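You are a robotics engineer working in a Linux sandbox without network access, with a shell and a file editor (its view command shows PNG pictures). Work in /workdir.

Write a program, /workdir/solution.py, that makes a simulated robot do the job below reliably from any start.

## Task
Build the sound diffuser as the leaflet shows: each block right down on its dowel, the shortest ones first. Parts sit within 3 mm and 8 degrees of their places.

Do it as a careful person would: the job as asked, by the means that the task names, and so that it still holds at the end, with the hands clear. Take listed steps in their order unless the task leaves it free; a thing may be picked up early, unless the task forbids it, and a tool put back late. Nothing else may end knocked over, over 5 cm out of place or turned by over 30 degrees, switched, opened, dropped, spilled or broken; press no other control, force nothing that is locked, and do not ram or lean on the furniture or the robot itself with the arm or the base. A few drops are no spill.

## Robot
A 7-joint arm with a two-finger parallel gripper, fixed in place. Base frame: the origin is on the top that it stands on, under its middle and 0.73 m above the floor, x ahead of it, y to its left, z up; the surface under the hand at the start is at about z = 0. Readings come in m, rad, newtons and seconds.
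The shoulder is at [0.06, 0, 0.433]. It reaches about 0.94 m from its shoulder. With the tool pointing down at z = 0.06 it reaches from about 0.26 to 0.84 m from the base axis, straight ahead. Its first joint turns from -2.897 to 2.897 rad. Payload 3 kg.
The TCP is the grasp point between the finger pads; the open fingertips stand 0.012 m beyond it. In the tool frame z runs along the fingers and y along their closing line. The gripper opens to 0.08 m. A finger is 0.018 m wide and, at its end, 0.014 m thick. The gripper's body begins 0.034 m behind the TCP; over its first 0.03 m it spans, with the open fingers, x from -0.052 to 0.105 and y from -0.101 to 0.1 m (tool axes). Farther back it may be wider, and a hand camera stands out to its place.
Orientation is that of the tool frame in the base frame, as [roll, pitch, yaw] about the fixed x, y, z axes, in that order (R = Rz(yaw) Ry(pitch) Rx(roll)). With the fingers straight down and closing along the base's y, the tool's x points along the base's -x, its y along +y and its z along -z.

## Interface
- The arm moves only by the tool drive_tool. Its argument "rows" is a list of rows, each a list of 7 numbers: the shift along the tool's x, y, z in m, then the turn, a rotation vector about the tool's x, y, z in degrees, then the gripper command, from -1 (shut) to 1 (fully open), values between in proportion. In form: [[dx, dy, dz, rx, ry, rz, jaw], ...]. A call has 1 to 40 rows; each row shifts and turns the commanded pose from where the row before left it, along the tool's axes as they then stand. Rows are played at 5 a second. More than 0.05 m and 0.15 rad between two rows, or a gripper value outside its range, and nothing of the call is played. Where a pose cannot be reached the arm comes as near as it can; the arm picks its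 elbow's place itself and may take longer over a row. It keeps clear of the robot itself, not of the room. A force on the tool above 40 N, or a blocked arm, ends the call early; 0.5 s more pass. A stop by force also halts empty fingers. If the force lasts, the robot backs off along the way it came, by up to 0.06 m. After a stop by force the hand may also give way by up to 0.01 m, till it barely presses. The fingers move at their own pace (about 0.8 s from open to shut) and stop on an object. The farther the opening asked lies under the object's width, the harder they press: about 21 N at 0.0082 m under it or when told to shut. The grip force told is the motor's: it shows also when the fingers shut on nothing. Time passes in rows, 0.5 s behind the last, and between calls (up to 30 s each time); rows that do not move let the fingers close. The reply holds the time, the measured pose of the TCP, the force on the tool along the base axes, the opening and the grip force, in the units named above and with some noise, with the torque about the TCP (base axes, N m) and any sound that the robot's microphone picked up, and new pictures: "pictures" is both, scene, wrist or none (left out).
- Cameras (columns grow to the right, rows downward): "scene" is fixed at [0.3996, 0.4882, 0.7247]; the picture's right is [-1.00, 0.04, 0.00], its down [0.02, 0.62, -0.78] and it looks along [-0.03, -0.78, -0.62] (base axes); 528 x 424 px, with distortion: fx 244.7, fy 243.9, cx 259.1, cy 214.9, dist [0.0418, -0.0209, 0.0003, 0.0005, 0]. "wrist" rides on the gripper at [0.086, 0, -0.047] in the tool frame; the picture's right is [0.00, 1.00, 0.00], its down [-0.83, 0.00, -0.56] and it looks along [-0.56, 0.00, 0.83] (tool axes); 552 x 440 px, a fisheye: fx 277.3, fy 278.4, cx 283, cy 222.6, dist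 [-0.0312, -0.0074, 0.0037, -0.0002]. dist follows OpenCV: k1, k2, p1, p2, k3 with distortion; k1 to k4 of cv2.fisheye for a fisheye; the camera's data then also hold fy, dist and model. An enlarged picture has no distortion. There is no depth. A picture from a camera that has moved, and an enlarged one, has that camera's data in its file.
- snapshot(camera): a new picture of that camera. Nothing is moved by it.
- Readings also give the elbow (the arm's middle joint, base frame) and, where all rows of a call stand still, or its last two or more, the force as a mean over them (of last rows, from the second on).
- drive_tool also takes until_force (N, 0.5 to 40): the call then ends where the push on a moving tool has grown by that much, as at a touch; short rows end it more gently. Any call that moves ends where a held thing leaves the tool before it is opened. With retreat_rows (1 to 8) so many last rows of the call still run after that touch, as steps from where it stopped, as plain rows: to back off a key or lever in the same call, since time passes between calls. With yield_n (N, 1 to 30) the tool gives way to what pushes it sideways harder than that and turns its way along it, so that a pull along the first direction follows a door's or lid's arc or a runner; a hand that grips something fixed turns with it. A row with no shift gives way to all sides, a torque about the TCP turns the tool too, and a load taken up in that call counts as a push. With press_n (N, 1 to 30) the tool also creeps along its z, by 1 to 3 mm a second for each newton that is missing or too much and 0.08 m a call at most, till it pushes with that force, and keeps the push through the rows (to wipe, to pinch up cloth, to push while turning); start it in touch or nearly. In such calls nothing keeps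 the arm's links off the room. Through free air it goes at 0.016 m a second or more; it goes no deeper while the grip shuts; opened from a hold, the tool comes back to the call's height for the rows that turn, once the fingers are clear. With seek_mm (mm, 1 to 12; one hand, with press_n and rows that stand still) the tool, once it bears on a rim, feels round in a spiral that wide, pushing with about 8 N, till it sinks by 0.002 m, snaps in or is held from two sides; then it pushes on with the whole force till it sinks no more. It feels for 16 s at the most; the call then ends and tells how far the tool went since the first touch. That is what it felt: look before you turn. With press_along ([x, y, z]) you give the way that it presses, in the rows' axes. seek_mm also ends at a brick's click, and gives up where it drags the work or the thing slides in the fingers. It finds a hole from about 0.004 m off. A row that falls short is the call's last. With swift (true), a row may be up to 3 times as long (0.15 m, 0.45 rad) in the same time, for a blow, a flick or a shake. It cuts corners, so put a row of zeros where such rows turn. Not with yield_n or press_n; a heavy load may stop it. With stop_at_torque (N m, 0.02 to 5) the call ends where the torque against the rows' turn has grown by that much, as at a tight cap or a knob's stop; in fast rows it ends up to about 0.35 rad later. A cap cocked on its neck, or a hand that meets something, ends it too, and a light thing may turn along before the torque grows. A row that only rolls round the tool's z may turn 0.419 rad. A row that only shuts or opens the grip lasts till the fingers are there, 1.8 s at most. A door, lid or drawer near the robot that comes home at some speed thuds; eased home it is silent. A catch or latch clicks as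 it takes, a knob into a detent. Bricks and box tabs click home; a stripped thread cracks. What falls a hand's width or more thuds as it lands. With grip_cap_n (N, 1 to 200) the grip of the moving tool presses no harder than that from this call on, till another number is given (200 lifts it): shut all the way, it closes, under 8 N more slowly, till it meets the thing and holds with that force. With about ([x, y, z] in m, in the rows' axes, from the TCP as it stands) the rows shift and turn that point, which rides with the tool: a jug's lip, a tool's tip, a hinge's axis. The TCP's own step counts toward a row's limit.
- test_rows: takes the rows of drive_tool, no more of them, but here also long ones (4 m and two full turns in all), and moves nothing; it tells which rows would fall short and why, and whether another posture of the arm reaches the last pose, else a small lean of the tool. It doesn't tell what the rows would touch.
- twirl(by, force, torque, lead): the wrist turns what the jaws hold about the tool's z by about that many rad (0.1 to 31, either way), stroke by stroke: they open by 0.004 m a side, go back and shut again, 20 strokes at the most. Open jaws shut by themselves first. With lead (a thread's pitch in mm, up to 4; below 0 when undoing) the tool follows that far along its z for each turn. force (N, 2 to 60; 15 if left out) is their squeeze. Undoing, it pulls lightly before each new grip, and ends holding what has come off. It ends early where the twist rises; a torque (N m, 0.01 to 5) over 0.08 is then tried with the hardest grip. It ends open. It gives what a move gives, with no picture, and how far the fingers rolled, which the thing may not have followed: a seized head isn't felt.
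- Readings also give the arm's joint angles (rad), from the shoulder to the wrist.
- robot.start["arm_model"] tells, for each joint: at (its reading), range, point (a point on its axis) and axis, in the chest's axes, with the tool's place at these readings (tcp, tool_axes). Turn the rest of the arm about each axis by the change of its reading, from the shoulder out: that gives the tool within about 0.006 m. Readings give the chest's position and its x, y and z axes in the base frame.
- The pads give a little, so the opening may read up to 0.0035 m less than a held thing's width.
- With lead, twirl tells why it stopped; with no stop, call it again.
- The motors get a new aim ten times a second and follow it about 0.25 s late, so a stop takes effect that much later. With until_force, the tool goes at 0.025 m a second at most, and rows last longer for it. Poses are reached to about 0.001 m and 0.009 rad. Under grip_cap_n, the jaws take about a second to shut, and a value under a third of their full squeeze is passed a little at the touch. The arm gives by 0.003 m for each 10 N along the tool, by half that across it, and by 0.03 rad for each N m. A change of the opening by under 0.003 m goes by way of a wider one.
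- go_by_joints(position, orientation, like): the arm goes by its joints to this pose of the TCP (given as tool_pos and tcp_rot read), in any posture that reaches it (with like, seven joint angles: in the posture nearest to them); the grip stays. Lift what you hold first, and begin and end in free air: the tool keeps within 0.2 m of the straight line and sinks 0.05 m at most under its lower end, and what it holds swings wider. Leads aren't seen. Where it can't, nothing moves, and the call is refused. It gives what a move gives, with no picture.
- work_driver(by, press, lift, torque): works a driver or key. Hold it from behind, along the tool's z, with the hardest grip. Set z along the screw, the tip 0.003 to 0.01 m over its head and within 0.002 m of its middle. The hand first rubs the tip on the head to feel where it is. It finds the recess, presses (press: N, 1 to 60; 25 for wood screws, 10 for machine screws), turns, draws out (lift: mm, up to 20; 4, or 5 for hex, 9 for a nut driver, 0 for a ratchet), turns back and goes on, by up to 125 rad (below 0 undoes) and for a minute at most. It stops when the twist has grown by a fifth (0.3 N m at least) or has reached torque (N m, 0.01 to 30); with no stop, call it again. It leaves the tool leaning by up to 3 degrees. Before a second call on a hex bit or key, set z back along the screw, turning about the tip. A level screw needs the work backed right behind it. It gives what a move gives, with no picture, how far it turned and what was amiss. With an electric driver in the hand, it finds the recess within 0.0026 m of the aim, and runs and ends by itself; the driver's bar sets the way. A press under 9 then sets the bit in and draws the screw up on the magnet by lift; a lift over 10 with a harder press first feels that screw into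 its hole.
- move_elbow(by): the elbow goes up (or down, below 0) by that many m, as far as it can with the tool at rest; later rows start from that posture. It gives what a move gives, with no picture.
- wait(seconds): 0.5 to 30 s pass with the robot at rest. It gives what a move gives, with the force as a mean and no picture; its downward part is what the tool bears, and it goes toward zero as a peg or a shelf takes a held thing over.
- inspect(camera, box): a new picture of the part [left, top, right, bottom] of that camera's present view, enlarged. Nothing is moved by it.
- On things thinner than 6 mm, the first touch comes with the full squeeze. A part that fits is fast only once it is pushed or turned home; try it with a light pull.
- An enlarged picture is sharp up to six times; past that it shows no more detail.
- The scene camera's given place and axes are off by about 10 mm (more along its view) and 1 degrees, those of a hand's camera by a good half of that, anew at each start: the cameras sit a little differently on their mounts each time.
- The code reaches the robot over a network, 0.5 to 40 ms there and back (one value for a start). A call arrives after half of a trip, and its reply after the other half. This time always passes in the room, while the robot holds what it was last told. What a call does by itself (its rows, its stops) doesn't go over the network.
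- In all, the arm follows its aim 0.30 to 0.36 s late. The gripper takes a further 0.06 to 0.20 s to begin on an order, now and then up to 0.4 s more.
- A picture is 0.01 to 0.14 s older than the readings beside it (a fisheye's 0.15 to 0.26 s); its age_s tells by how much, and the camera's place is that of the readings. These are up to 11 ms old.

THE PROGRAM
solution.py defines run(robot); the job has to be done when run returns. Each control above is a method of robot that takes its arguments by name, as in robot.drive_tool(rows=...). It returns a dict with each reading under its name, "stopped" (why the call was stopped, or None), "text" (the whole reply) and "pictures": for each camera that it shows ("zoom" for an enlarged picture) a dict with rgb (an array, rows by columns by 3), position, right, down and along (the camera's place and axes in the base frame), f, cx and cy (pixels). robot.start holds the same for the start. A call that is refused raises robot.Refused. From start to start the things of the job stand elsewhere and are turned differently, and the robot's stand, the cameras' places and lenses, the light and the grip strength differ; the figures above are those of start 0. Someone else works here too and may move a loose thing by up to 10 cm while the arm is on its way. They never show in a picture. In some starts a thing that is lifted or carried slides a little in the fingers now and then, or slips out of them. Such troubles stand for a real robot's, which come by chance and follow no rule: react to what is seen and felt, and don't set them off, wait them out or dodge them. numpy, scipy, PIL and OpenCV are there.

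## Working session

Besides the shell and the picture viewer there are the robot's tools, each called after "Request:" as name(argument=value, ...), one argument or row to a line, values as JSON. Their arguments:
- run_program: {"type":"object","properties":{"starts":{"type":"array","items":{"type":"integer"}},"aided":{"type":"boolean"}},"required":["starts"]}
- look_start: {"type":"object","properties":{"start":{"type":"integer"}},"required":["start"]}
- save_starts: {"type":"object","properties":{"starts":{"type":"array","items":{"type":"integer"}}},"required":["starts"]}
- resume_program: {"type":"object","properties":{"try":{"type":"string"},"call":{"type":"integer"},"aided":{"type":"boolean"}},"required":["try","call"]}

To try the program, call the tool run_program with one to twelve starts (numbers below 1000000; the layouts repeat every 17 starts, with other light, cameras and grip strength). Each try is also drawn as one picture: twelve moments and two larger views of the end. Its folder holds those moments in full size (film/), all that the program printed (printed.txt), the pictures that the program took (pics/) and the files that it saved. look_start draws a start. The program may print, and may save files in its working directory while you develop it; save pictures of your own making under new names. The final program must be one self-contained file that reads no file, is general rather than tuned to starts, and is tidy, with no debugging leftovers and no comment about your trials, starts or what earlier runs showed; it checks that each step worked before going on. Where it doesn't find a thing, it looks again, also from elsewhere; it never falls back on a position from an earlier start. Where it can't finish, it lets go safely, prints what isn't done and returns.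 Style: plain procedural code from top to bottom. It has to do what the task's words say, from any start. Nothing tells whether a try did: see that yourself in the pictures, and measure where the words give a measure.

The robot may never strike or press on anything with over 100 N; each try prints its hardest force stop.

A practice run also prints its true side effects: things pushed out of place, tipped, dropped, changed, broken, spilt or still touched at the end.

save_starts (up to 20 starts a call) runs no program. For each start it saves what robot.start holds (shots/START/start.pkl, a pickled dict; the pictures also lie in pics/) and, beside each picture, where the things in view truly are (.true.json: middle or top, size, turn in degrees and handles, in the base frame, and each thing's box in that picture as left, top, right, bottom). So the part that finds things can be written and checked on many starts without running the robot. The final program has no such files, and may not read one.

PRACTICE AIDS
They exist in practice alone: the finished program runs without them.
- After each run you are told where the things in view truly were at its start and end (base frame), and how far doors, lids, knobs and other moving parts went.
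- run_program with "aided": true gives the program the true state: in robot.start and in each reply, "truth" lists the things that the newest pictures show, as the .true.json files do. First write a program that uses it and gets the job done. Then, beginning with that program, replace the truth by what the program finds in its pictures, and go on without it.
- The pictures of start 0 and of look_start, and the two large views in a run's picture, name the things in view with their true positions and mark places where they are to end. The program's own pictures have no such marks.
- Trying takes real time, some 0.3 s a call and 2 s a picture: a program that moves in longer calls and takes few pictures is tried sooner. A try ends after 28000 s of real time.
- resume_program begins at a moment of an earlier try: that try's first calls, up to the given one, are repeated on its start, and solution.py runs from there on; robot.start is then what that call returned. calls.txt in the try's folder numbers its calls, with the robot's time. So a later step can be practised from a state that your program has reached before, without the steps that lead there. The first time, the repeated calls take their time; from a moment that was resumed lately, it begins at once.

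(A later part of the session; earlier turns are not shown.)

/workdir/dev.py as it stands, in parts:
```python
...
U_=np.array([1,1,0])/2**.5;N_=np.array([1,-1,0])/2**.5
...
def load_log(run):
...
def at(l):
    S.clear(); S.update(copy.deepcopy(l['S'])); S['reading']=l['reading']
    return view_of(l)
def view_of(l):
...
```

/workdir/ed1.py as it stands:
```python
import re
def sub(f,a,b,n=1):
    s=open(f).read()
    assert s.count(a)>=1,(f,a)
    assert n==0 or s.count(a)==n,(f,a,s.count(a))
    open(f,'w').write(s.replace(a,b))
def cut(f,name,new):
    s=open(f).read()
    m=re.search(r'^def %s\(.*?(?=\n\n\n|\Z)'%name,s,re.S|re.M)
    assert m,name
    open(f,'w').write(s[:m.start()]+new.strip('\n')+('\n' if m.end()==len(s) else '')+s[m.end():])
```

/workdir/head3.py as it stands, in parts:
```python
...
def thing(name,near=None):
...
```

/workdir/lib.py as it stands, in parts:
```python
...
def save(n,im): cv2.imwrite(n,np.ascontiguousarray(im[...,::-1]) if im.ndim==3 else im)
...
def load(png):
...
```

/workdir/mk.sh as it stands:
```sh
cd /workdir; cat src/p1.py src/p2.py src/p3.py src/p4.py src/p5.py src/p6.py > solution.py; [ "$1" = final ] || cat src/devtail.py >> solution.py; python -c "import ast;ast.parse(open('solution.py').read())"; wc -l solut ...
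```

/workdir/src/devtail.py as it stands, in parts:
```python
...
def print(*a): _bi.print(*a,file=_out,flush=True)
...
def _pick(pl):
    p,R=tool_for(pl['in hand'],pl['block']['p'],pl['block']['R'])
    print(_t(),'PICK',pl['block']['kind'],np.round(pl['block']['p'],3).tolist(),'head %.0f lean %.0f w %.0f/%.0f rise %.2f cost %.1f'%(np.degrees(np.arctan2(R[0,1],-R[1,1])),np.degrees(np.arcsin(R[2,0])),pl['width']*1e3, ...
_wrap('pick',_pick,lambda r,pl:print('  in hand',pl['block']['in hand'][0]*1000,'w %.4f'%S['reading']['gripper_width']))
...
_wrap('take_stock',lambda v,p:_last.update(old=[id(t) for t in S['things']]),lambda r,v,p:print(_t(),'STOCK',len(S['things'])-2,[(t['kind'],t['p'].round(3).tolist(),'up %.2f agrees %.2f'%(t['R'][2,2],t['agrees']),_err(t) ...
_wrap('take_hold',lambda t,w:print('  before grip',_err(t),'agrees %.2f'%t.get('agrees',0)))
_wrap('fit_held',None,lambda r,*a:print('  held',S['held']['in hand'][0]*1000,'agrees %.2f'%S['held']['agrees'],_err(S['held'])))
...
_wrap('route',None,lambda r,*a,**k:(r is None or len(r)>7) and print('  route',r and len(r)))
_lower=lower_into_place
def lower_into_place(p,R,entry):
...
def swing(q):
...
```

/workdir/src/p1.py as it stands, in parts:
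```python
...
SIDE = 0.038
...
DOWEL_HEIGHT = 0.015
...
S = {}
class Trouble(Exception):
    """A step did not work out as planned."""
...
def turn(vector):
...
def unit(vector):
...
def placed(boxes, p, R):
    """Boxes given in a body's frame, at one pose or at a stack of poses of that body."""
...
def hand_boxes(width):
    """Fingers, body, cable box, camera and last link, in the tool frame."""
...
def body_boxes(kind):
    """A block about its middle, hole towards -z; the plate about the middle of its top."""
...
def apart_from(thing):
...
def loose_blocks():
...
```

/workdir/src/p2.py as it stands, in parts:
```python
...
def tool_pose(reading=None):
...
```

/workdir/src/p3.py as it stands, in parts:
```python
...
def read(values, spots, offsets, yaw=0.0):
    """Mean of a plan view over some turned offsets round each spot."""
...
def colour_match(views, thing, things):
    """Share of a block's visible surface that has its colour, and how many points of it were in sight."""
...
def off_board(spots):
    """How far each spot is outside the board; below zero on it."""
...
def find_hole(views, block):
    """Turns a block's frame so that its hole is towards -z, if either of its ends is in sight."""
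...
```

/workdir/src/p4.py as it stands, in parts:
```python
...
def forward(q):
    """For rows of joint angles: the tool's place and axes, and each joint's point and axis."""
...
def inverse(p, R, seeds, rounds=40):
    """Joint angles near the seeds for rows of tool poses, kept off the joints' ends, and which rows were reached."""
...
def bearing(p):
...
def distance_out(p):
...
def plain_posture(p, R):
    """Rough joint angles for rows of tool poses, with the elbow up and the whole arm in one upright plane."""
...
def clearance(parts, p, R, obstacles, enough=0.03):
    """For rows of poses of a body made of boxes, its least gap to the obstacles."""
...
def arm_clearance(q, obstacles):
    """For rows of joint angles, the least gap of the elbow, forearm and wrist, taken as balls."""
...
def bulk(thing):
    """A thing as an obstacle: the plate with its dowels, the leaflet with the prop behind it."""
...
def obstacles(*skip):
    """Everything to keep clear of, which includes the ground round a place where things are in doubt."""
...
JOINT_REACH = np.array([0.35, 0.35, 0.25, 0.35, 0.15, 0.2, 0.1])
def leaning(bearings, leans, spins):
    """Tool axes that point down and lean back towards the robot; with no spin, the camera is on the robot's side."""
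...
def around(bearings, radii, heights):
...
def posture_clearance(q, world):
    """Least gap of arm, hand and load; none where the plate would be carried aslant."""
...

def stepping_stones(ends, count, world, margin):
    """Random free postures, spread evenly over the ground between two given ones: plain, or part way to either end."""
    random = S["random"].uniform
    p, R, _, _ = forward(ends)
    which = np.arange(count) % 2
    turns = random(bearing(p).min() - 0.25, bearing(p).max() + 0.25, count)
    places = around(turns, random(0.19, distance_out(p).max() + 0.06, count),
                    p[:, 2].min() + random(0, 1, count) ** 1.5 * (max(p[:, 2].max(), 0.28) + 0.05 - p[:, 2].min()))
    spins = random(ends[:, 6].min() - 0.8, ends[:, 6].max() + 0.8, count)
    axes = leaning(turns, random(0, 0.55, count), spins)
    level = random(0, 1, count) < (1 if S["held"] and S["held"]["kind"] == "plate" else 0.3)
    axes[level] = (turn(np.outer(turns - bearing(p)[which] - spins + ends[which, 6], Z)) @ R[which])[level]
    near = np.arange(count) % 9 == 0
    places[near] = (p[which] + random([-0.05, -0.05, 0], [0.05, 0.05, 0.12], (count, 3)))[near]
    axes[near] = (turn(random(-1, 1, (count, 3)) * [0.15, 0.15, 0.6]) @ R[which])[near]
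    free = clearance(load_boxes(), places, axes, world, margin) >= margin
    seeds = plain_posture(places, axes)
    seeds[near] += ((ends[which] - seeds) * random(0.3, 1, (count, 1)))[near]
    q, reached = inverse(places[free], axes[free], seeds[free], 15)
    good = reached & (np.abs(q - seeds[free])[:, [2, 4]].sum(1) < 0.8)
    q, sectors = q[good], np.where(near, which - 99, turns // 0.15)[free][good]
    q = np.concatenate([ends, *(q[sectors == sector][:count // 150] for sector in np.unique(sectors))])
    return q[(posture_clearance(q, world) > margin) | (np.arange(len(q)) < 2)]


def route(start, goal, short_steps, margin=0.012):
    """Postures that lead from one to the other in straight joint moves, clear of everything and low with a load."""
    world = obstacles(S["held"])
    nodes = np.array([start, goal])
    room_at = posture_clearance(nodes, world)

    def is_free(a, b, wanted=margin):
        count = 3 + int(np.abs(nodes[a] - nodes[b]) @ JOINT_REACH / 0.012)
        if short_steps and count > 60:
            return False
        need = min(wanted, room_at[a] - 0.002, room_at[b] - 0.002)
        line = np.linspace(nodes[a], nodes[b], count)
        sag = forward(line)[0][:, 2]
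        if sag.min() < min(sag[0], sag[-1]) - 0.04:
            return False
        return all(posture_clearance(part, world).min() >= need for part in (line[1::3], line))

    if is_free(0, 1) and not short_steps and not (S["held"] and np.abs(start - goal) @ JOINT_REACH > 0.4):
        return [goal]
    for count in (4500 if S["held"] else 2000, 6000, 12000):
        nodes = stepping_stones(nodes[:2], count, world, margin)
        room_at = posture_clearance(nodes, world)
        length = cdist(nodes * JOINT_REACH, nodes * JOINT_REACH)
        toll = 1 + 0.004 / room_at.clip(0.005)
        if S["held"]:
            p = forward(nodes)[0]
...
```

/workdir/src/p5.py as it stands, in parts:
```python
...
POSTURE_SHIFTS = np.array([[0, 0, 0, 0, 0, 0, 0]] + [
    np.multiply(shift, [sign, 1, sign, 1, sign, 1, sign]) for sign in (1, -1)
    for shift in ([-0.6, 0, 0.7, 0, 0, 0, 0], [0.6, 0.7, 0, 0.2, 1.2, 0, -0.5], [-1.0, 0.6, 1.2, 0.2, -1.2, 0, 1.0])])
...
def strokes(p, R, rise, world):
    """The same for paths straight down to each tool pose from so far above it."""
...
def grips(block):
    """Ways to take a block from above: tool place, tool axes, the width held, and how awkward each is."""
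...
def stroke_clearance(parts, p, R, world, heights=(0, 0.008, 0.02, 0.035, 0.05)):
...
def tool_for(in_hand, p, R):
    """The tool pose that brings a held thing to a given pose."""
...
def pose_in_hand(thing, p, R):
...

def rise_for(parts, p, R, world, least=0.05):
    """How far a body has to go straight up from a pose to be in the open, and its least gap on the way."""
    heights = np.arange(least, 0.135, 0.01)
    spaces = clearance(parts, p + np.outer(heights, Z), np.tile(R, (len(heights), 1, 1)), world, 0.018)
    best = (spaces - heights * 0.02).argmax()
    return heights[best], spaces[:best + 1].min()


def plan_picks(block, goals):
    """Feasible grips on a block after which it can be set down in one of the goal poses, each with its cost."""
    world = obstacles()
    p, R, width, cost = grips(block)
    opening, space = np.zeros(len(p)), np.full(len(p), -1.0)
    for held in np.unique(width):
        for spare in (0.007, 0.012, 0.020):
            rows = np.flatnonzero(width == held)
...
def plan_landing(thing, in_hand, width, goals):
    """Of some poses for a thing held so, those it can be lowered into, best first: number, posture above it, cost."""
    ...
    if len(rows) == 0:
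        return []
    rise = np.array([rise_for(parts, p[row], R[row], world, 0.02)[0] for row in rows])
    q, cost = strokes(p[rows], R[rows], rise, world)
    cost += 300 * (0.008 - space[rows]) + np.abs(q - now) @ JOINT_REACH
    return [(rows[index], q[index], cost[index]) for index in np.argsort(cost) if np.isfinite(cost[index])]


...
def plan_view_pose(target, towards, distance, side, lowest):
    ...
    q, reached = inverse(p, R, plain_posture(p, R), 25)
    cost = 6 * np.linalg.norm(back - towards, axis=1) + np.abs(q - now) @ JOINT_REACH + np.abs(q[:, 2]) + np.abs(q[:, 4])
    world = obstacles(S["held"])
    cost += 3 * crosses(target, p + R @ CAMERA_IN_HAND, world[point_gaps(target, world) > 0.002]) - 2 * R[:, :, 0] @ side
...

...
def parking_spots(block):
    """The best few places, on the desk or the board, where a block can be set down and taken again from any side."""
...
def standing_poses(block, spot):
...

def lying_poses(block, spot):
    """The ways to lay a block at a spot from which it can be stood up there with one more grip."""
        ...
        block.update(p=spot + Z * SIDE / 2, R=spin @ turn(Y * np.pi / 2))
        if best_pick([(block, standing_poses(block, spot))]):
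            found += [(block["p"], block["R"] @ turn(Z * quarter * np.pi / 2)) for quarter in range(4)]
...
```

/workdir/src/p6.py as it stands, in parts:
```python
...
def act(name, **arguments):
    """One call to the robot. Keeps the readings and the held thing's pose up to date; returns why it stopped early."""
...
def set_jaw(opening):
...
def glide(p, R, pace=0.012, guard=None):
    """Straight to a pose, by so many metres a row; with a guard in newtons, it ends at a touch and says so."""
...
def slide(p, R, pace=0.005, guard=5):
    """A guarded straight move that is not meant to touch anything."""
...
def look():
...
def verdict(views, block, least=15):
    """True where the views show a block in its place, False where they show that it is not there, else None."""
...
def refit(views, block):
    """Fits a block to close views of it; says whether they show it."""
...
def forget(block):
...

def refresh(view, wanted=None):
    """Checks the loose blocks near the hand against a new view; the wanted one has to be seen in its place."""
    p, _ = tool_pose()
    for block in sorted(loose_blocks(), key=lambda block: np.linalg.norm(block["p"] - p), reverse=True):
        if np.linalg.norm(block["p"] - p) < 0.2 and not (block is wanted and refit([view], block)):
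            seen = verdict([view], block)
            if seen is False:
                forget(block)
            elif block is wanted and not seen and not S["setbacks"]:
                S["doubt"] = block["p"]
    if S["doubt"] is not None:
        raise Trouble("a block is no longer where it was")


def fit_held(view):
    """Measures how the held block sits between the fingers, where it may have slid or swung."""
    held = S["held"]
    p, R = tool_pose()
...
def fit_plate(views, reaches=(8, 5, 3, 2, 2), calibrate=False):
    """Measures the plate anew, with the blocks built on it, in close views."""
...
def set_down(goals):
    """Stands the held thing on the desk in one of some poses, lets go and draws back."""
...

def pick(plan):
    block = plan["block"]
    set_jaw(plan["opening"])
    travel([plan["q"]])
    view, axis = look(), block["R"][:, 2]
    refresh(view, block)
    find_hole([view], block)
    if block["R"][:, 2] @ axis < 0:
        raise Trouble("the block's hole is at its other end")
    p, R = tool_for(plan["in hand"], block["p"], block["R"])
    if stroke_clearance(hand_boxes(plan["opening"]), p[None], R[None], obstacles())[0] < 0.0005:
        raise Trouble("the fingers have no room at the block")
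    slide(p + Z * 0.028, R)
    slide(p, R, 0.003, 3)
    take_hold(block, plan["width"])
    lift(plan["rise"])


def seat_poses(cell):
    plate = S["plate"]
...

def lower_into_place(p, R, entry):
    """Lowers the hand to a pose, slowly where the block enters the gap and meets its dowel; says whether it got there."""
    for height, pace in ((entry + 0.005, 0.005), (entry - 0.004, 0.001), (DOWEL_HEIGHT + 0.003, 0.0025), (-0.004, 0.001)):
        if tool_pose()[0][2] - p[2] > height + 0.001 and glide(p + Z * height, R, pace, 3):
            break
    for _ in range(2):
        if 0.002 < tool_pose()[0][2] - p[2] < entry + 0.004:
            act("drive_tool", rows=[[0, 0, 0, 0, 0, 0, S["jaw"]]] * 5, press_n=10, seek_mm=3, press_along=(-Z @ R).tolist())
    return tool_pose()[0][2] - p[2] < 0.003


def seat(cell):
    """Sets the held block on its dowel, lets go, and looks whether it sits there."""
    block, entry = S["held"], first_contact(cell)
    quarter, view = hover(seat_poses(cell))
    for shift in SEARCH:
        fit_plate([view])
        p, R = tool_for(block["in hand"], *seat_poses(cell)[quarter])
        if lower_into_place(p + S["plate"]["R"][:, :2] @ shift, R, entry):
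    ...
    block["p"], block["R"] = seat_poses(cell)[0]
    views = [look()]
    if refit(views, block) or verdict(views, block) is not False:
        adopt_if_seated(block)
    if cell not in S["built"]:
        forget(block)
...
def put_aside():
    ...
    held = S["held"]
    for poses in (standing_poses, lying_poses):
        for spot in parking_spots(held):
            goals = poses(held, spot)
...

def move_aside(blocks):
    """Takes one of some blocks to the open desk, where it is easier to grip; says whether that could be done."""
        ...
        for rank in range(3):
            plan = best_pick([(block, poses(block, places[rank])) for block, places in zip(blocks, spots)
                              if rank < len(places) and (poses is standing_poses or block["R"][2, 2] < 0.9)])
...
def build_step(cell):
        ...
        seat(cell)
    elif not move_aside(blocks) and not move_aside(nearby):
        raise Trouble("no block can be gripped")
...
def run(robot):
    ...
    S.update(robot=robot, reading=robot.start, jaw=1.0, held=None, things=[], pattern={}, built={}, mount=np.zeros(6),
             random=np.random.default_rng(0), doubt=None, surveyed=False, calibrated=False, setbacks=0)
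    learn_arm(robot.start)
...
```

```bash
cd /workdir && cat > t40.py <<'E'
PARTS=['p1','p2','p3','p4','p5','p6']
exec(open('dev.py').read())
import re,glob
Q=[];ok=[]
for s in (1,2):
    out,S0=pickle.load(open(f'runs/019_start{s}/probe.pkl','rb')); S.clear(); S.update(S0)
    Q+=[o['q'] for o in out]; ok+=[o['res'] for o in out]
pairs=[]
for f in glob.glob('runs/020_start*/dev.txt'):
    for l in open(f):
        if 'REFUSED' in l:
            a,b=[np.array(x.split(),float) for x in re.findall(r'\[(.*?)\]',l)]; Q.append(a); ok.append(1); pairs.append((a,b))
            if b[2]>1.3: Q.append(b); ok.append(0)
for s in (0,2,3,4,7,8):
    for l in load_log(f'020_start{s}').values(): Q.append(l['reading']['joint angles']); ok.append(1)
Q=np.array(Q); ok=np.array(ok,bool); np.savez('selfq.npz',Q=Q,ok=ok,pairs=np.array(pairs))
_,_,P,A=forward(Q); elbow,wrist,side=P[:,3],P[:,4],A[:,5]; fore=A[:,4]
def dcol(x,top): 
    return np.hypot(distance_out(x),(x[:,2]-top).clip(0))
best=[]
for off in np.arange(-0.12,0.121,0.02):
  for back in (0,0.03,0.06,0.1,0.15):
    for top in (0.25,0.3,0.35,0.43,0.5):
        d=dcol(wrist+side*off-fore*back,top); th=np.sort(d[~ok])[-3]
        best.append(((d[ok]<th).sum(),off,back,top,th,d[ok].min(),d[~ok].max()))
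for b in sorted(best)[:8]: print(np.array(b).round(3).tolist())
print(ok.sum(),(~ok).sum())
E
python t40.py; python - <<'E'
import numpy as np,re
t=[l.split() for l in open('/workdir/runs/020_start3/calls.txt')]
d=[float(b[1])-float(a[1]) for a,b in zip(t,t[1:]) if b[3]=='go_by_joints' and a[3]=='go_by_joints']
print(np.percentile(d,[0,10,50,90,100]))
E
```

```text
[33.0, 0.12, 0.03, 0.35, 0.209, 0.115, 0.254]
[33.0, 0.12, 0.06, 0.35, 0.21, 0.123, 0.253]
[38.0, 0.1, 0.1, 0.35, 0.225, 0.16, 0.263]
[38.0, 0.12, 0.15, 0.5, 0.165, 0.085, 0.174]
[39.0, 0.06, 0.15, 0.43, 0.204, 0.172, 0.234]
[39.0, 0.1, 0.15, 0.5, 0.169, 0.1, 0.176]
[40.0, 0.1, 0.06, 0.35, 0.217, 0.142, 0.258]
[40.0, 0.12, 0.1, 0.35, 0.224, 0.144, 0.258]
899 42
[1.   1.15 1.75 2.85 7.4 ]
```

```bash
cd /workdir && cat > t41.py <<'E'
PARTS=['p1','p2','p3','p4','p5','p6']
exec(open('dev.py').read())
out,S0=pickle.load(open(f'runs/019_start1/probe.pkl','rb')); S.update(S0)
z=np.load('selfq.npz'); Q,ok=z['Q'],z['ok']
_,_,P,A=forward(Q); elbow,wrist,side=P[:,3],P[:,4],A[:,5]; fore=A[:,4]; sh=P[:,1]; ax2=A[:,1]; fw=np.cross(ax2,Z)
best=[]
for off in np.arange(0.0,0.121,0.02):
  for back in (-0.03,0,0.03,0.06,0.1,0.15,0.2):
    b=wrist+side*off-fore*back
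    for lat in np.arange(-0.12,0.121,0.03):
      for f in (-0.03,0,0.03):
        for top,bot in ((0,0),(0,-.05),(0,-.1),(0,-.3),(-.05,-.1),(-.05,-.3)):
          r=b-(sh+ax2*lat+fw*f); d=np.linalg.norm(r-np.outer(r[:,2].clip(bot,top),Z),axis=1)
          th=np.sort(d[~ok])[-2]
          best.append(((d[ok]<th).sum(),off,back,lat,f,top,bot,th,d[ok].min(),d[~ok].max()))
for b in sorted(best)[:8]: print(np.array(b).round(3).tolist())
E
python t41.py
```

```text
[14.0, 0.06, -0.03, 0.0, -0.03, 0.0, 0.0, 0.221, 0.207, 0.258]
[14.0, 0.1, 0.03, 0.0, -0.03, -0.05, -0.3, 0.193, 0.163, 0.231]
[14.0, 0.1, 0.03, 0.0, -0.03, -0.05, -0.1, 0.193, 0.163, 0.231]
[15.0, 0.06, 0.0, 0.0, -0.03, 0.0, -0.05, 0.203, 0.188, 0.245]
[16.0, 0.08, 0.03, 0.0, -0.03, -0.05, -0.3, 0.199, 0.174, 0.24]
[16.0, 0.08, 0.03, 0.0, -0.03, -0.05, -0.1, 0.199, 0.174, 0.24]
[17.0, 0.06, 0.03, 0.0, -0.03, -0.05, -0.3, 0.209, 0.186, 0.25]
[17.0, 0.06, 0.03, 0.0, -0.03, -0.05, -0.1, 0.209, 0.186, 0.25]
```

```bash
cd /workdir && cat > t42.py <<'E'
PARTS=['p1','p2','p3','p4','p5','p6']
exec(open('dev.py').read())
L=load_log('020_start8'); ns=sorted(L); at(L[ns[-1]])
for lean in (0,10,20):
    row=[]
    for z in (0.05,0.09,0.12,0.15,0.2,0.25):
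        r=np.arange(0.15,0.4,0.005); p=around(np.full(len(r),0.78),r,z); R=leaning(bearing(p),np.radians(lean),0)
        q,ok=inverse(p,R,plain_posture(p,R)); ok&=(np.abs(q[:,[2,4]]).sum(1)<0.1); row.append(r[ok].min())
    print(lean,np.array(row).round(3).tolist())
print(S['desk'],S['jig'][0]@U_,S['jig'][0]@N_)
b=[t for t in loose_blocks()][0]; print(b)
lf=[t for t in S['things'] if t['kind']=='leaflet'][0]; print(lf['p']@U_,lf['p']@N_,bulk(lf))
p,R,w,c=grips(b); world=obstacles(); sp=stroke_clearance(hand_boxes(0.045),p,R,world); print(len(p),(sp>0.002).sum(),np.sort(sp)[-5:])
k=sp>0.002
q,st=strokes(p[k],R[k],np.full(k.sum(),0.05),world); print(np.isfinite(st).sum())
for pp,RR,s_ in list(zip(p[k],R[k],st))[:12]: print(pp@U_,pp@N_,RR[:,2]@N_,RR[:,0]@N_,s_)
E
python t42.py; python - <<'E'
from PIL import Image
import glob
f=sorted(glob.glob('/workdir/runs/020_start8/pics/*wrist.png')); print(len(f),f[-14:])
E
```

```text
0 [0.225, 0.265, 0.285, 0.3, 0.31, 0.31]
10 [0.205, 0.24, 0.255, 0.265, 0.275, 0.27]
20 [0.17, 0.2, 0.22, 0.23, 0.235, 0.235]
[[-0.6  -0.35]
 [ 0.59  0.22]] -0.01804158477435842 0.24295955642285505
{'kind': 'brown', 'p': array([ 0.23, -0.33,  0.02]), 'R': array([[-0.62, -0.  ,  0.78],
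       [ 0.78,  0.  ,  0.62],
       [-0.  ,  1.  , -0.  ]]), 'seen': 226, 'agrees': 0.8717348225171819}
0.11670172414720016 0.3684056192329371 [[[ 0.49 -0.15  0.13]
  [-0.73 -0.68  0.  ]
  [ 0.18 -0.2   0.96]
  [-0.66  0.7   0.27]
  [ 0.21  0.16  0.06]]]
364 0 [-0.03 -0.03 -0.03 -0.03 -0.03]
0
99 ['/workdir/runs/020_start8/pics/522_wrist.png', '/workdir/runs/020_start8/pics/532_wrist.png', '/workdir/runs/020_start8/pics/541_wrist.png', '/workdir/runs/020_start8/pics/547_wrist.png', '/workdir/runs/020_start8/pics/555_wrist.png', '/workdir/runs/020_start8/pics/558_wrist.png', '/workdir/runs/020_start8/pics/561_wrist.png', '/workdir/runs/020_start8/pics/565_wrist.png', '/workdir/runs/020_start8/pics/574_wrist.png', '/workdir/runs/020_start8/pics/577_wrist.png', '/workdir/runs/020_start8/pics/580_wrist.png', '/workdir/runs/020_start8/pics/584_wrist.png', '/workdir/runs/020_start8/pics/594_wrist.png', '/workdir/runs/020_start8/pics/603_wrist.png']
```

```bash
cd /workdir && python - <<'E'
from PIL import Image
ims=[Image.open(f'/workdir/runs/020_start8/pics/{n}_wrist.png') for n in (555,558,561,565)]
w,h=ims[0].size; m=Image.new('RGB',(2*w,2*h))
for i,im in enumerate(ims): m.paste(im,(i%2*w,i//2*h))
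m.save('v/m.png')
E
```

```text
(no output)
```

View /workdir/v/m.png

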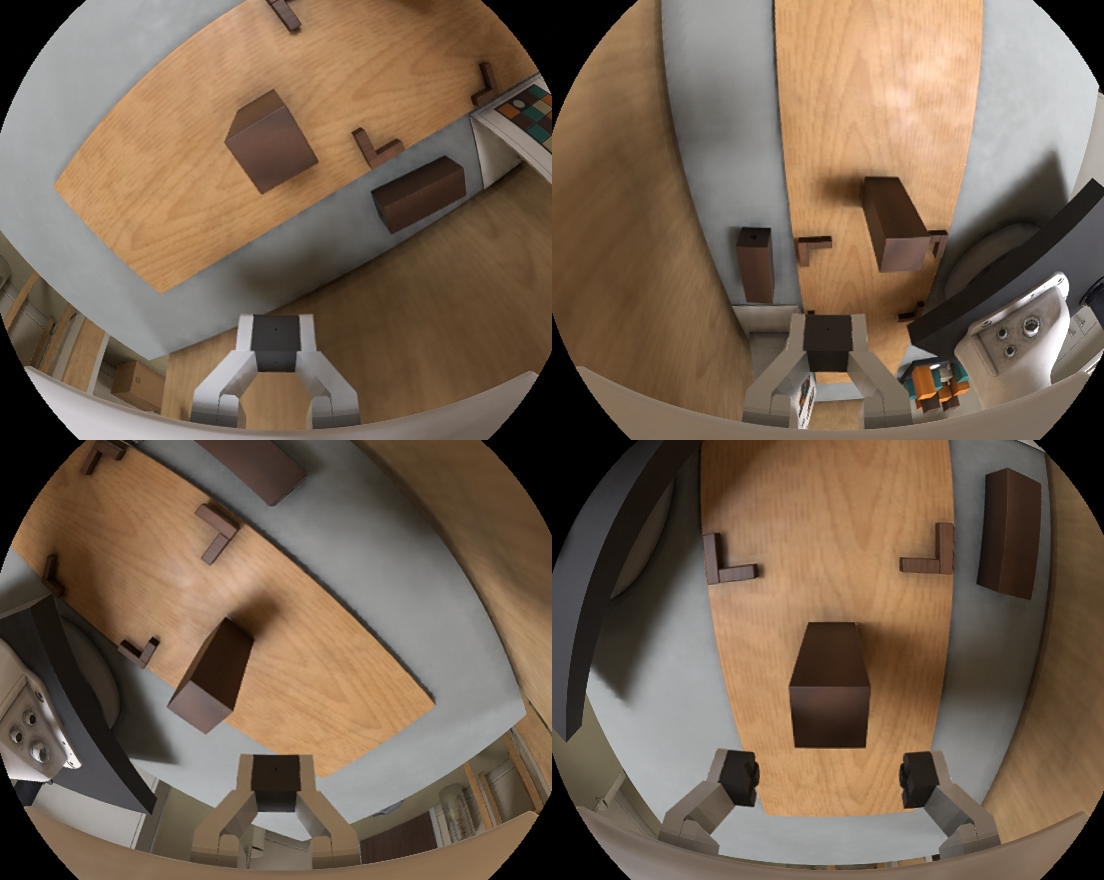

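```bash
cd /workdir && cat > t43.py <<'E'
PARTS=['p1','p2','p3','p4','p5','p6']
exec(open('dev.py').read())
L=load_log('020_start8'); ns=sorted(L); at(L[ns[-1]]); pickle.dump(dict(S),open('state8.pkl','wb'))
b=loose_blocks()[0]; rnd=np.random.default_rng(0)
def sample_pose(kind):
    while True:
        p=U_*rnd.uniform(-0.3,0.3)+N_*rnd.uniform(0.14,0.445); p[2]=0.019+(0.009 if off_board(p)<0 else 0)
        R=turn(Z*rnd.uniform(0,6.3))@turn(Y*np.pi/2)
        if clearance(body_boxes(kind),p[None]+Z*0.0005,R[None],obstacles(b))[0]>0: return p,R
def wide_grips(block,rolls,skews):
    p,R,w,c=grips(block); out=[]
    for roll in rolls:
        for skew in skews:
            T=turn(Z*np.radians(skew))@turn(block['R'][:,2]*np.radians(roll))
            need=(SIDE*(np.cos(np.radians(roll)))+0.02*abs(np.sin(np.radians(roll)))+0.018*abs(np.sin(np.radians(skew))))/np.cos(np.radians(skew))
            out.append((p+Z*abs(np.sin(np.radians(roll)))*0.012,T@R,np.full(len(p),need)))
    return [np.concatenate(x) for x in zip(*out)]
im=np.full((420,760,3),255,np.uint8); f=lambda p:(int((p@U_+0.38)*1000),int((0.48-p@N_)*1000))
cnt=np.zeros(5)
for i in range(150):
    b['p'],b['R']=sample_pose('brown'); world=obstacles(); level=4
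    for k,(rolls,skews) in enumerate((([0],[0]),([-30,-15,15,30],[0]),([0],[-45,-25,25,45]),([-30,-15,15,30],[-45,-25,25,45]))):
        p,R,w=wide_grips(b,rolls,skews); good=np.zeros(len(p),bool)
        for ww in np.unique(w):
            r=np.flatnonzero(w==ww); r=r[clearance(hand_boxes(min(ww+0.007,0.08)),p[r],R[r],world,0.003)>0.002]; good[r]=True
        r=np.flatnonzero(good); r=rnd.permutation(r)[:40]
        if len(r) and np.isfinite(strokes(p[r],R[r],np.full(len(r),0.01),world)[1]).any(): level=k; break
    cnt[level]+=1
    cv2.line(im,f(b['p']-b['R'][:,2]*0.045),f(b['p']+b['R'][:,2]*0.045),[(0,170,0),(0,0,255),(0,200,220),(220,150,0),(255,0,0)][level],2)
C=np.stack(np.meshgrid(*[[-1,1]]*3),-1).reshape(-1,3)
for o in obstacles(b):
    if o[4].max()<1: cv2.polylines(im,[cv2.convexHull(np.int32([f(x) for x in o[0]+(C*o[4])@o[1:4]]))],True,(0,0,0),1)
print(cnt); save('v/m.png',im)
E
time python t43.py
```

```text
[133.   0.   5.  10.   2.]
real	0m22.957s
user	0m22.073s
sys	0m1.036s
```

View /workdir/v/m.png

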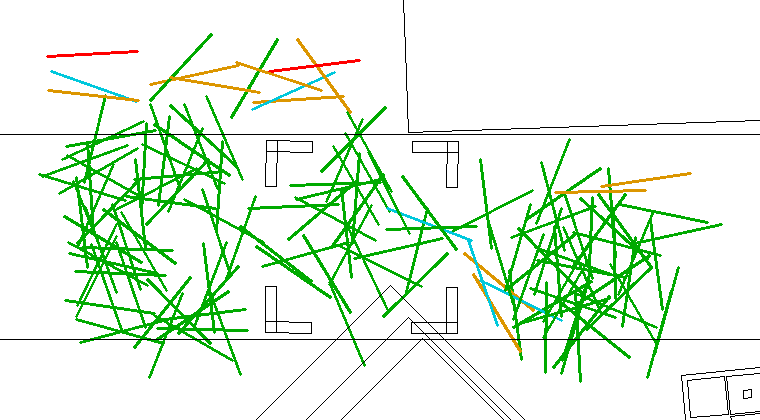

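```bash
cd /workdir && cat > e.py <<'E'
exec(open('ed1.py').read())
f='src/p5.py'
cut(f,'tracks','''
def strain_of(q):
    """How awkward rows of postures are: elbow or wrist turned out, joints near their ends, forearm close to the body."""
    slack = np.minimum(q - S["arm"]["range"][:, 0], S["arm"]["range"][:, 1] - q)
    cramped = (np.abs(q[:, 4] + 1.1) < 0.6) & (q[:, 3] > 2.75) & (np.abs(q[:, 2]) > 0.5)
    shunned = (from_refused(q) < 0.15).any(1)
    return np.abs(q[:, 2]) + np.abs(q[:, 4]) + 8 * (0.15 - slack).clip(0).sum(1) + 5 * cramped + 10 * shunned


def tracks(p, R, world):
    """For rows of tool paths, each a few poses: the best posture to begin each in, and its cost."""
    each = len(POSTURE_SHIFTS)
    seeds = (plain_posture(p[:, 0], R[:, 0])[:, None] + POSTURE_SHIFTS).reshape(-1, 7)
    p, R = np.repeat(p, each, 0), np.repeat(R, each, 0)
    first, good = inverse(p[:, 0], R[:, 0], seeds)
    q, cost = first.copy(), np.zeros(len(first))
    for index in range(p.shape[1]):
        rows = np.flatnonzero(good)
        if len(rows):
            after, reached = inverse(p[rows, index], R[rows, index], q[rows], 12)
            good[rows] = reached & (np.abs(after - q[rows]).max(1) < 0.6) & (arm_clearance(after, world) > 0.008)
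            q[rows] = after
        cost = np.maximum(cost, strain_of(q))
    cost = np.where(good, cost, np.inf).reshape(-1, each)
    return first.reshape(-1, each, 7)[np.arange(len(cost)), cost.argmin(1)], cost.min(1)
''')
cut(f,'strokes','''
def strokes(p, R, back, world):
    """The same for straight paths to each tool pose from a given offset."""
    return tracks(p[:, None] + np.linspace(1, 0, 4)[:, None] * back[:, None], np.repeat(R[:, None], 4, 1), world)
''')
cut(f,'stroke_clearance','''
def rough_grips(block, count=4000):
    """Like grips, but with the hand turned and tipped at random, for a block that is hemmed in."""
    p, R, width, cost = grips(block)
    rows = S["random"].choice(np.flatnonzero(width == SIDE), count)
    p, R, cost = p[rows], R[rows], cost[rows]
    skew, tip = S["random"].uniform(-1, 1, (2, count, 1)) * [[[0.8]], [[0.55]]]
    R = turn(Z * skew) @ turn(unit(np.cross(R[:, :, 1], Z)) * tip) @ R
    width = np.where(np.abs(skew[:, 0]) < 0.4, 0.048, 0.062)
    return p + Z * 0.02 * np.abs(tip), R, width, cost + 2 * (skew ** 2 + 2 * tip ** 2)[:, 0]


def stroke_clearance(parts, p, R, world, way=Z, lengths=(0, 0.008, 0.02, 0.035, 0.05)):
    return np.min([clearance(parts, p + way * length, R, world, 0.012) for length in lengths], 0)
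''')
cut(f,'rise_for','''
def way_out(parts, p, R, world, way, least):
    """The shift along a way that takes a body from a pose into the open, and its least gap from some distance on."""
    lengths = np.arange(least, 0.135, 0.01)
    spaces = clearance(parts, p + np.outer(lengths, way), np.tile(R, (len(lengths), 1, 1)), world, 0.018)
    best = (spaces - lengths * 0.02).argmax()
    return way * lengths[best], spaces[:best + 1].min()
''')
cut(f,'plan_picks','''
def plan_picks(block, goals, rough=False):
    """Feasible grips on a block after which it can be set down in one of the goal poses, each with its cost."""
    world = obstacles()
    p, R, width, cost = rough_grips(block) if rough else grips(block)
    way = -R[:, :, 2] if rough else np.tile(Z, (len(p), 1))
    opening, space = np.zeros(len(p)), np.full(len(p), -1.0)
    for held in np.unique(width):
        for gape in np.minimum(held + np.array([0.007, 0.012, 0.020]), 0.08):
            rows = np.flatnonzero(width == held)
            rows = rows[clearance(hand_boxes(gape), p[rows], R[rows], world, 0.003) > 0.002]
            found = stroke_clearance(hand_boxes(gape), p[rows], R[rows], world, way[rows])
            better = found > space[rows]
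            opening[rows[better]], space[rows[better]] = gape, found[better]
    cost += 500 * (0.007 - space).clip(0)
    rows = np.flatnonzero(space > 0.002)
    others, in_hand = obstacles(block), pose_in_hand(block, p[rows], R[rows])
    landing = np.full(len(rows), np.inf)
    for goal in goals:
        there, axes = tool_for(in_hand, *goal)
        tilt = np.arccos(np.clip(-axes[:, 2, 2], -1, 1))
        for held in np.unique(width[rows]):
            some = np.flatnonzero((width[rows] == held) & (tilt < 1.4) & (1.5 * tilt ** 2 < landing - 0.01))
            found = clearance(hand_boxes(held + 0.006), there[some], axes[some], others, 0.006)
            toll = np.where(found > 0.0015, 300 * (0.006 - found) + 1.5 * tilt[some] ** 2, np.inf)
            landing[some] = np.minimum(landing[some], toll)
    cost[rows] += landing
    rows = rows[np.isfinite(landing)]
    rows = rows[np.argsort(cost[rows])[:60]]
    if len(rows) == 0:
        return []
    back = np.zeros((len(rows), 3))
    for index, row in enumerate(rows):
        load = placed(body_boxes(block["kind"]), *pose_in_hand(block, p[row], R[row]))
        back[index], least = way_out(np.concatenate([hand_boxes(opening[row]), load]), p[row], R[row], others, way[row], 0.05)
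        scrape = stroke_clearance(load, p[[row]], R[[row]], others, way[row], (0.01, 0.02, 0.035))[0]
        cost[row] += np.inf if least < 0.001 or scrape < -0.004 else 0
    q, strain = strokes(p[rows], R[rows], back, world)
    return [{"block": block, "in hand": pose_in_hand(block, p[row], R[row]), "width": width[row], "opening": opening[row],
             "back": back[index], "q": q[index], "goals": goals, "rough": rough, "cost": cost[row] + strain[index]}
            for index, row in enumerate(rows) if np.isfinite(cost[row] + strain[index])]
''')
sub(f,'''    rise = np.array([rise_for(parts, p[row], R[row], world, 0.02)[0] for row in rows])
    q, cost = strokes(p[rows], R[rows], rise, world)
''','''    back = np.array([way_out(parts, p[row], R[row], world, Z, 0.02)[0] for row in rows])
    q, cost = strokes(p[rows], R[rows], back, world)
''')
cut(f,'best_pick','''
def best_pick(choices, rough=False, enough=0.5):
    """Of some blocks, each with its goal poses: the grip that is easiest to take and to set down, if there is one."""
    plans = [plan for block, goals in choices for plan in plan_picks(block, goals, rough)]
    for plan in plans:
        plan["cost"] += S["setbacks"] * S["random"].uniform(0, 0.8)
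    best, least = None, np.inf
    for plan in sorted(plans, key=lambda plan: plan["cost"])[:40]:
        if plan["cost"] + enough < least:
            for _, _, cost in plan_landing(plan["block"], plan["in hand"], plan["width"], plan["goals"])[:1]:
                best, least = (plan, plan["cost"] + cost) if plan["cost"] + cost < least else (best, least)
    return best
''')
sub(f,'''        if best_pick([(block, standing_poses(block, spot))]):''','''        if best_pick([(block, standing_poses(block, spot))], enough=100):''')
sub(f,'''def lying_poses(''','''def unchanged_poses(block, spot):
    """Poses at a spot in which a block is tilted as it is now."""
    height = np.abs(block["R"][2]) @ body_boxes(block["kind"])[0, 4]
    return [(spot + Z * height, turn(Z * angle) @ block["R"]) for angle in np.arange(12) * np.pi / 6]


def lying_poses(''')
sub(f,'''+ np.abs(q - now) @ JOINT_REACH + np.abs(q[:, 2]) + np.abs(q[:, 4])
''','''+ np.abs(q - now) @ JOINT_REACH + strain_of(q)
''')
f='src/p4.py'
sub(f,'''def stepping_stones(''','''def from_refused(q):
    """How far each of some postures is from each that the robot has refused, whichever way the arm faces."""
    return np.abs(q[:, None, 1:] - S["refused"][:, 1:]).max(-1)


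def stepping_stones(''')
sub(f,'def route(start, goal, short_steps, margin=0.012):','def route(start, goal, margin=0.012):')
sub(f,'''    room_at = posture_clearance(nodes, world)

    def is_free''','''    room_at = posture_clearance(nodes, world)
    berth = np.minimum(0.9 * from_refused(nodes).min(0), 0.2)

    def is_free''')
sub(f,'''        if short_steps and count > 60:
            return False
''','')
sub(f,'''        if sag.min() < min(sag[0], sag[-1]) - 0.04:''','''        if sag.min() < min(sag[0], sag[-1]) - 0.04 or (from_refused(line) < berth).any():''')
sub(f,'if is_free(0, 1) and not short_steps and not (','if is_free(0, 1) and not (')
f='src/p6.py'
cut(f,'travel','''
def follow(way, stride):
    """Goes through some postures in moves no longer than a stride; says whether the robot made them all."""
    for before, after in zip(way, way[1:]):
        for q in np.linspace(before, after, 2 + int(np.abs(after - before) @ JOINT_REACH / stride))[1:]:
            try:
                swing(q)
            except Refusal:
                S["refused"] = np.vstack([S["refused"], q]) if stride < 1 else S["refused"]
                return False
    return True


def travel(goals):
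    """Goes to the first of some postures that a clear route leads to, gently with a load, and returns its number."""
    stride = 0.15 if S["held"] else 10
    for index, goal in enumerate(goals[:4]):
        for _ in range(4):
            now = np.array(S["reading"]["joint angles"])
            way = None if (from_refused(goal[None]) < 0.02).any() else route(now, goal)
            if way is None:
                break
            if follow([now, *way], stride):
                return index
            stride = 0.15
    raise Trouble("no clear route was found")
''')
cut(f,'take_hold','''
def take_hold(thing, width, slack=0.005):
    set_jaw(0)
    if abs(S["reading"]["gripper_width"] - width) > slack:
        set_jaw(max(width, S["reading"]["gripper_width"]) + 0.008)
        S.update(doubt=thing["p"], things=apart_from(thing))
        raise Trouble(f"the fingers did not close on the {thing['kind']} part")
    thing.update({"in hand": pose_in_hand(thing, *tool_pose()), "width": width})
    S["held"] = thing
''')
cut(f,'refresh','''
def refresh(view, wanted=None):
    """Measures the wanted block anew, and checks that the loose blocks near the hand are still in their places."""
    p, _ = tool_pose()
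    if wanted and not refit([view], wanted):
        seen = verdict([view], wanted)
        if seen is False:
            forget(wanted)
        elif not seen and not S["setbacks"]:
            S["doubt"] = wanted["p"]
    for block in loose_blocks():
        if block is not wanted and np.linalg.norm(block["p"] - p) < 0.2 and not S["setbacks"]:
            if verdict([view], block) is False and colour_match([view], block, S["things"])[0] < 0.6:
                forget(block)
    if S["doubt"] is not None:
        raise Trouble("a block is no longer where it was")
''')
cut(f,'pick','''
def pick(plan):
    """Comes to a block, looks once more, grips it and takes it out into the open."""
    block, way = plan["block"], unit(plan["back"])
    set_jaw(plan["opening"])
    travel([plan["q"]])
    view, axis = look(), block["R"][:, 2]
    refresh(view, block)
    find_hole([view], block)
    if block["R"][:, 2] @ axis < 0:
        raise Trouble("the block's hole is at its other end")
    p, R = tool_for(plan["in hand"], block["p"], block["R"])
    if stroke_clearance(hand_boxes(plan["opening"]), p[None], R[None], obstacles(), way)[0] < 0.0005:
        raise Trouble("the fingers have no room at the block")
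    slide(p + way * 0.028, R)
    slide(p, R, 0.003, 3)
    take_hold(block, plan["width"], plan["width"] - 0.028 if plan["rough"] else 0.005)
    glide(p + plan["back"], R)
''')
cut(f,'lower_into_place','''
def lower_into_place(p, R, entry):
    """Lowers the hand to a pose, slowly where the block enters the gap and meets its dowel; says whether it got there.

    A block that lands on a rim is made to feel round for the way in."""
    for _ in range(3):
        for height, pace in ((entry + 0.005, 0.005), (entry - 0.004, 0.001), (DOWEL_HEIGHT + 0.003, 0.0025), (-0.005, 0.001)):
            if tool_pose()[0][2] - p[2] > height + 0.001 and glide(p + Z * height, R, pace, 8):
                break
        above = tool_pose()[0][2] - p[2]
        if not 0.003 < above < entry + 0.004:
            break
        act("drive_tool", rows=[[0, 0, 0, 0, 0, 0, S["jaw"]]] * 3, press_n=10, seek_mm=3, press_along=(-Z @ R).tolist())
        if not 0.003 < tool_pose()[0][2] - p[2] < above - 0.002:
            break
        p = np.r_[tool_pose()[0][:2], p[2]]
    return tool_pose()[0][2] - p[2] <= 0.003
''')
sub(f,'''    views = [look()]
    if refit(views, block)''','''    views = [look()]
    fit_plate(views)
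    block["p"], block["R"] = seat_poses(cell)[0]
    if refit(views, block)''')
cut(f,'move_aside','''
def move_aside(blocks, rough=False):
    """Takes one of some blocks to the open desk, where it is easier to grip; says whether that could be done."""
    blocks = [block for block in blocks if rough or plan_picks(block, [(block["p"] + Z, block["R"])])]
    spots = [parking_spots(block) for block in blocks]
    for poses in [unchanged_poses] if rough else [standing_poses, lying_poses]:
        for rank in range(3):
            plan = best_pick([(block, poses(block, places[rank])) for block, places in zip(blocks, spots)
                              if rank < len(places) and (poses is not lying_poses or block["R"][2, 2] < 0.9)], rough)
            if plan:
                pick(plan)
                set_down(plan["goals"])
                S["doubt"] = plan["block"]["p"] if rough else None
                return True
    return False
''')
sub(f,'''    elif not move_aside(blocks) and not move_aside(nearby):''','''    elif not (move_aside(blocks) or move_aside(nearby) or move_aside(blocks, rough=True)):''')
sub(f,'for poses in (standing_poses, lying_poses):\n        for spot in parking','for poses in (standing_poses, lying_poses, unchanged_poses):\n        for spot in parking')
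sub(f,'random=np.random.default_rng(0), doubt=None,','random=np.random.default_rng(0), refused=np.zeros((0, 7)), doubt=None,')
sub('src/devtail.py',"pl['rise']","np.linalg.norm(pl['back'])")
sub('src/devtail.py',"'PICK',pl['block']['kind']","'PICK','ROUGH'*pl['rough'],pl['block']['kind']")
sub('src/devtail.py',"lambda t,w:print('  before grip'","lambda t,*w:print('  before grip'")
sub('dev.py',"S['reading']=l['reading']\n","S['reading']=l['reading']; S.setdefault('refused',np.zeros((0,7)))\n")
E
python e.py; grep -n "rise" src/p*.py | cut -c1-120; cat > t44.py <<'E'
PARTS=['p1','p2','p3','p4','p5','p6']
exec(open('dev.py').read())
def show(pl):
    if not pl: return None
    p,R=tool_for(pl['in hand'],pl['block']['p'],pl['block']['R']); ld=plan_landing(pl['block'],pl['in hand'],pl['width'],pl['goals'])[0]
    return pl['block']['kind'],'rough'*pl['rough'],'z',R[:,2].round(2).tolist(),'y',R[:,1].round(2).tolist(),'open %.3f cost %.1f'%(pl['opening'],pl['cost']),pl['q'].round(1).tolist(),'land',ld[1].round(1).tolist(),'%.1f'%ld[2]
if __name__=='__main__':
    L=load_log('020_start0'); ns=sorted(L); n=[n for n in ns if len(L[n]['S']['built'])==11][0]; at(L[n]); S['setbacks']=0
    t=time.time(); print(show(best_pick([(b,seat_poses((0,0))) for b in loose_blocks() if b['kind']=='brown'])),time.time()-t)
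    L=load_log('020_start8'); ns=sorted(L); at(L[ns[-1]]); S['setbacks']=0; b=loose_blocks()[0]
    t=time.time(); print(len(plan_picks(b,[(b['p']+Z,b['R'])])),time.time()-t)
    for sp in parking_spots(b):
        t=time.time(); pl=best_pick([(b,unchanged_poses(b,sp))],True); print(sp,show(pl),time.time()-t)
E
python t44.py
```

```text
('brown', '', 'z', [0.13, 0.12, -0.98], 'y', [0.67, -0.74, 0.0], 'open 0.058 cost 0.4', [-1.7, 0.3, 0.0, 2.5, 0.2, 0.5, 0.5], 'land', [1.0, -0.2, -0.0, 2.9, 0.1, 0.6, 0.1], '1.8') 4.127946853637695
0 0.047482967376708984
[ 0.06 -0.34  0.01] ('brown', 'rough', 'z', [0.71, -0.08, -0.7], 'y', [-0.02, -1.0, 0.1], 'open 0.080 cost 8.3', [-2.7, 1.1, 0.8, 2.8, -0.3, -0.1, 1.3], 'land', [-2.3, 0.7, 0.5, 2.3, -0.0, 0.9, 0.3], '2.2') 1.164424180984497
[ 0.01 -0.39  0.01] ('brown', 'rough', 'z', [0.58, -0.13, -0.81], 'y', [0.02, -0.99, 0.17], 'open 0.080 cost 7.5', [-2.5, 0.9, 0.6, 2.7, -0.4, -0.3, 1.5], 'land', [-1.7, 0.7, -0.0, 2.1, 0.4, 0.9, -0.1], '1.9') 0.8772554397583008
[-0.01 -0.33  0.01] ('brown', 'rough', 'z', [0.82, 0.05, -0.57], 'y', [0.02, -1.0, -0.06], 'open 0.080 cost 9.0', [-1.6, 0.6, -0.1, 2.5, 1.4, 1.0, 0.1], 'land', [-1.8, 0.8, -0.0, 2.0, 0.2, 1.3, 0.1], '1.8') 1.0776963233947754
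[-0.03 -0.43  0.01] ('brown', 'rough', 'z', [0.73, -0.13, -0.68], 'y', [0.11, -0.95, 0.3], 'open 0.080 cost 7.5', [-2.8, 1.1, 0.7, 2.7, -0.6, -0.1, 1.2], 'land', [-1.8, 0.8, -0.1, 1.9, 0.3, 1.3, -0.3], '2.1') 0.909621000289917
```

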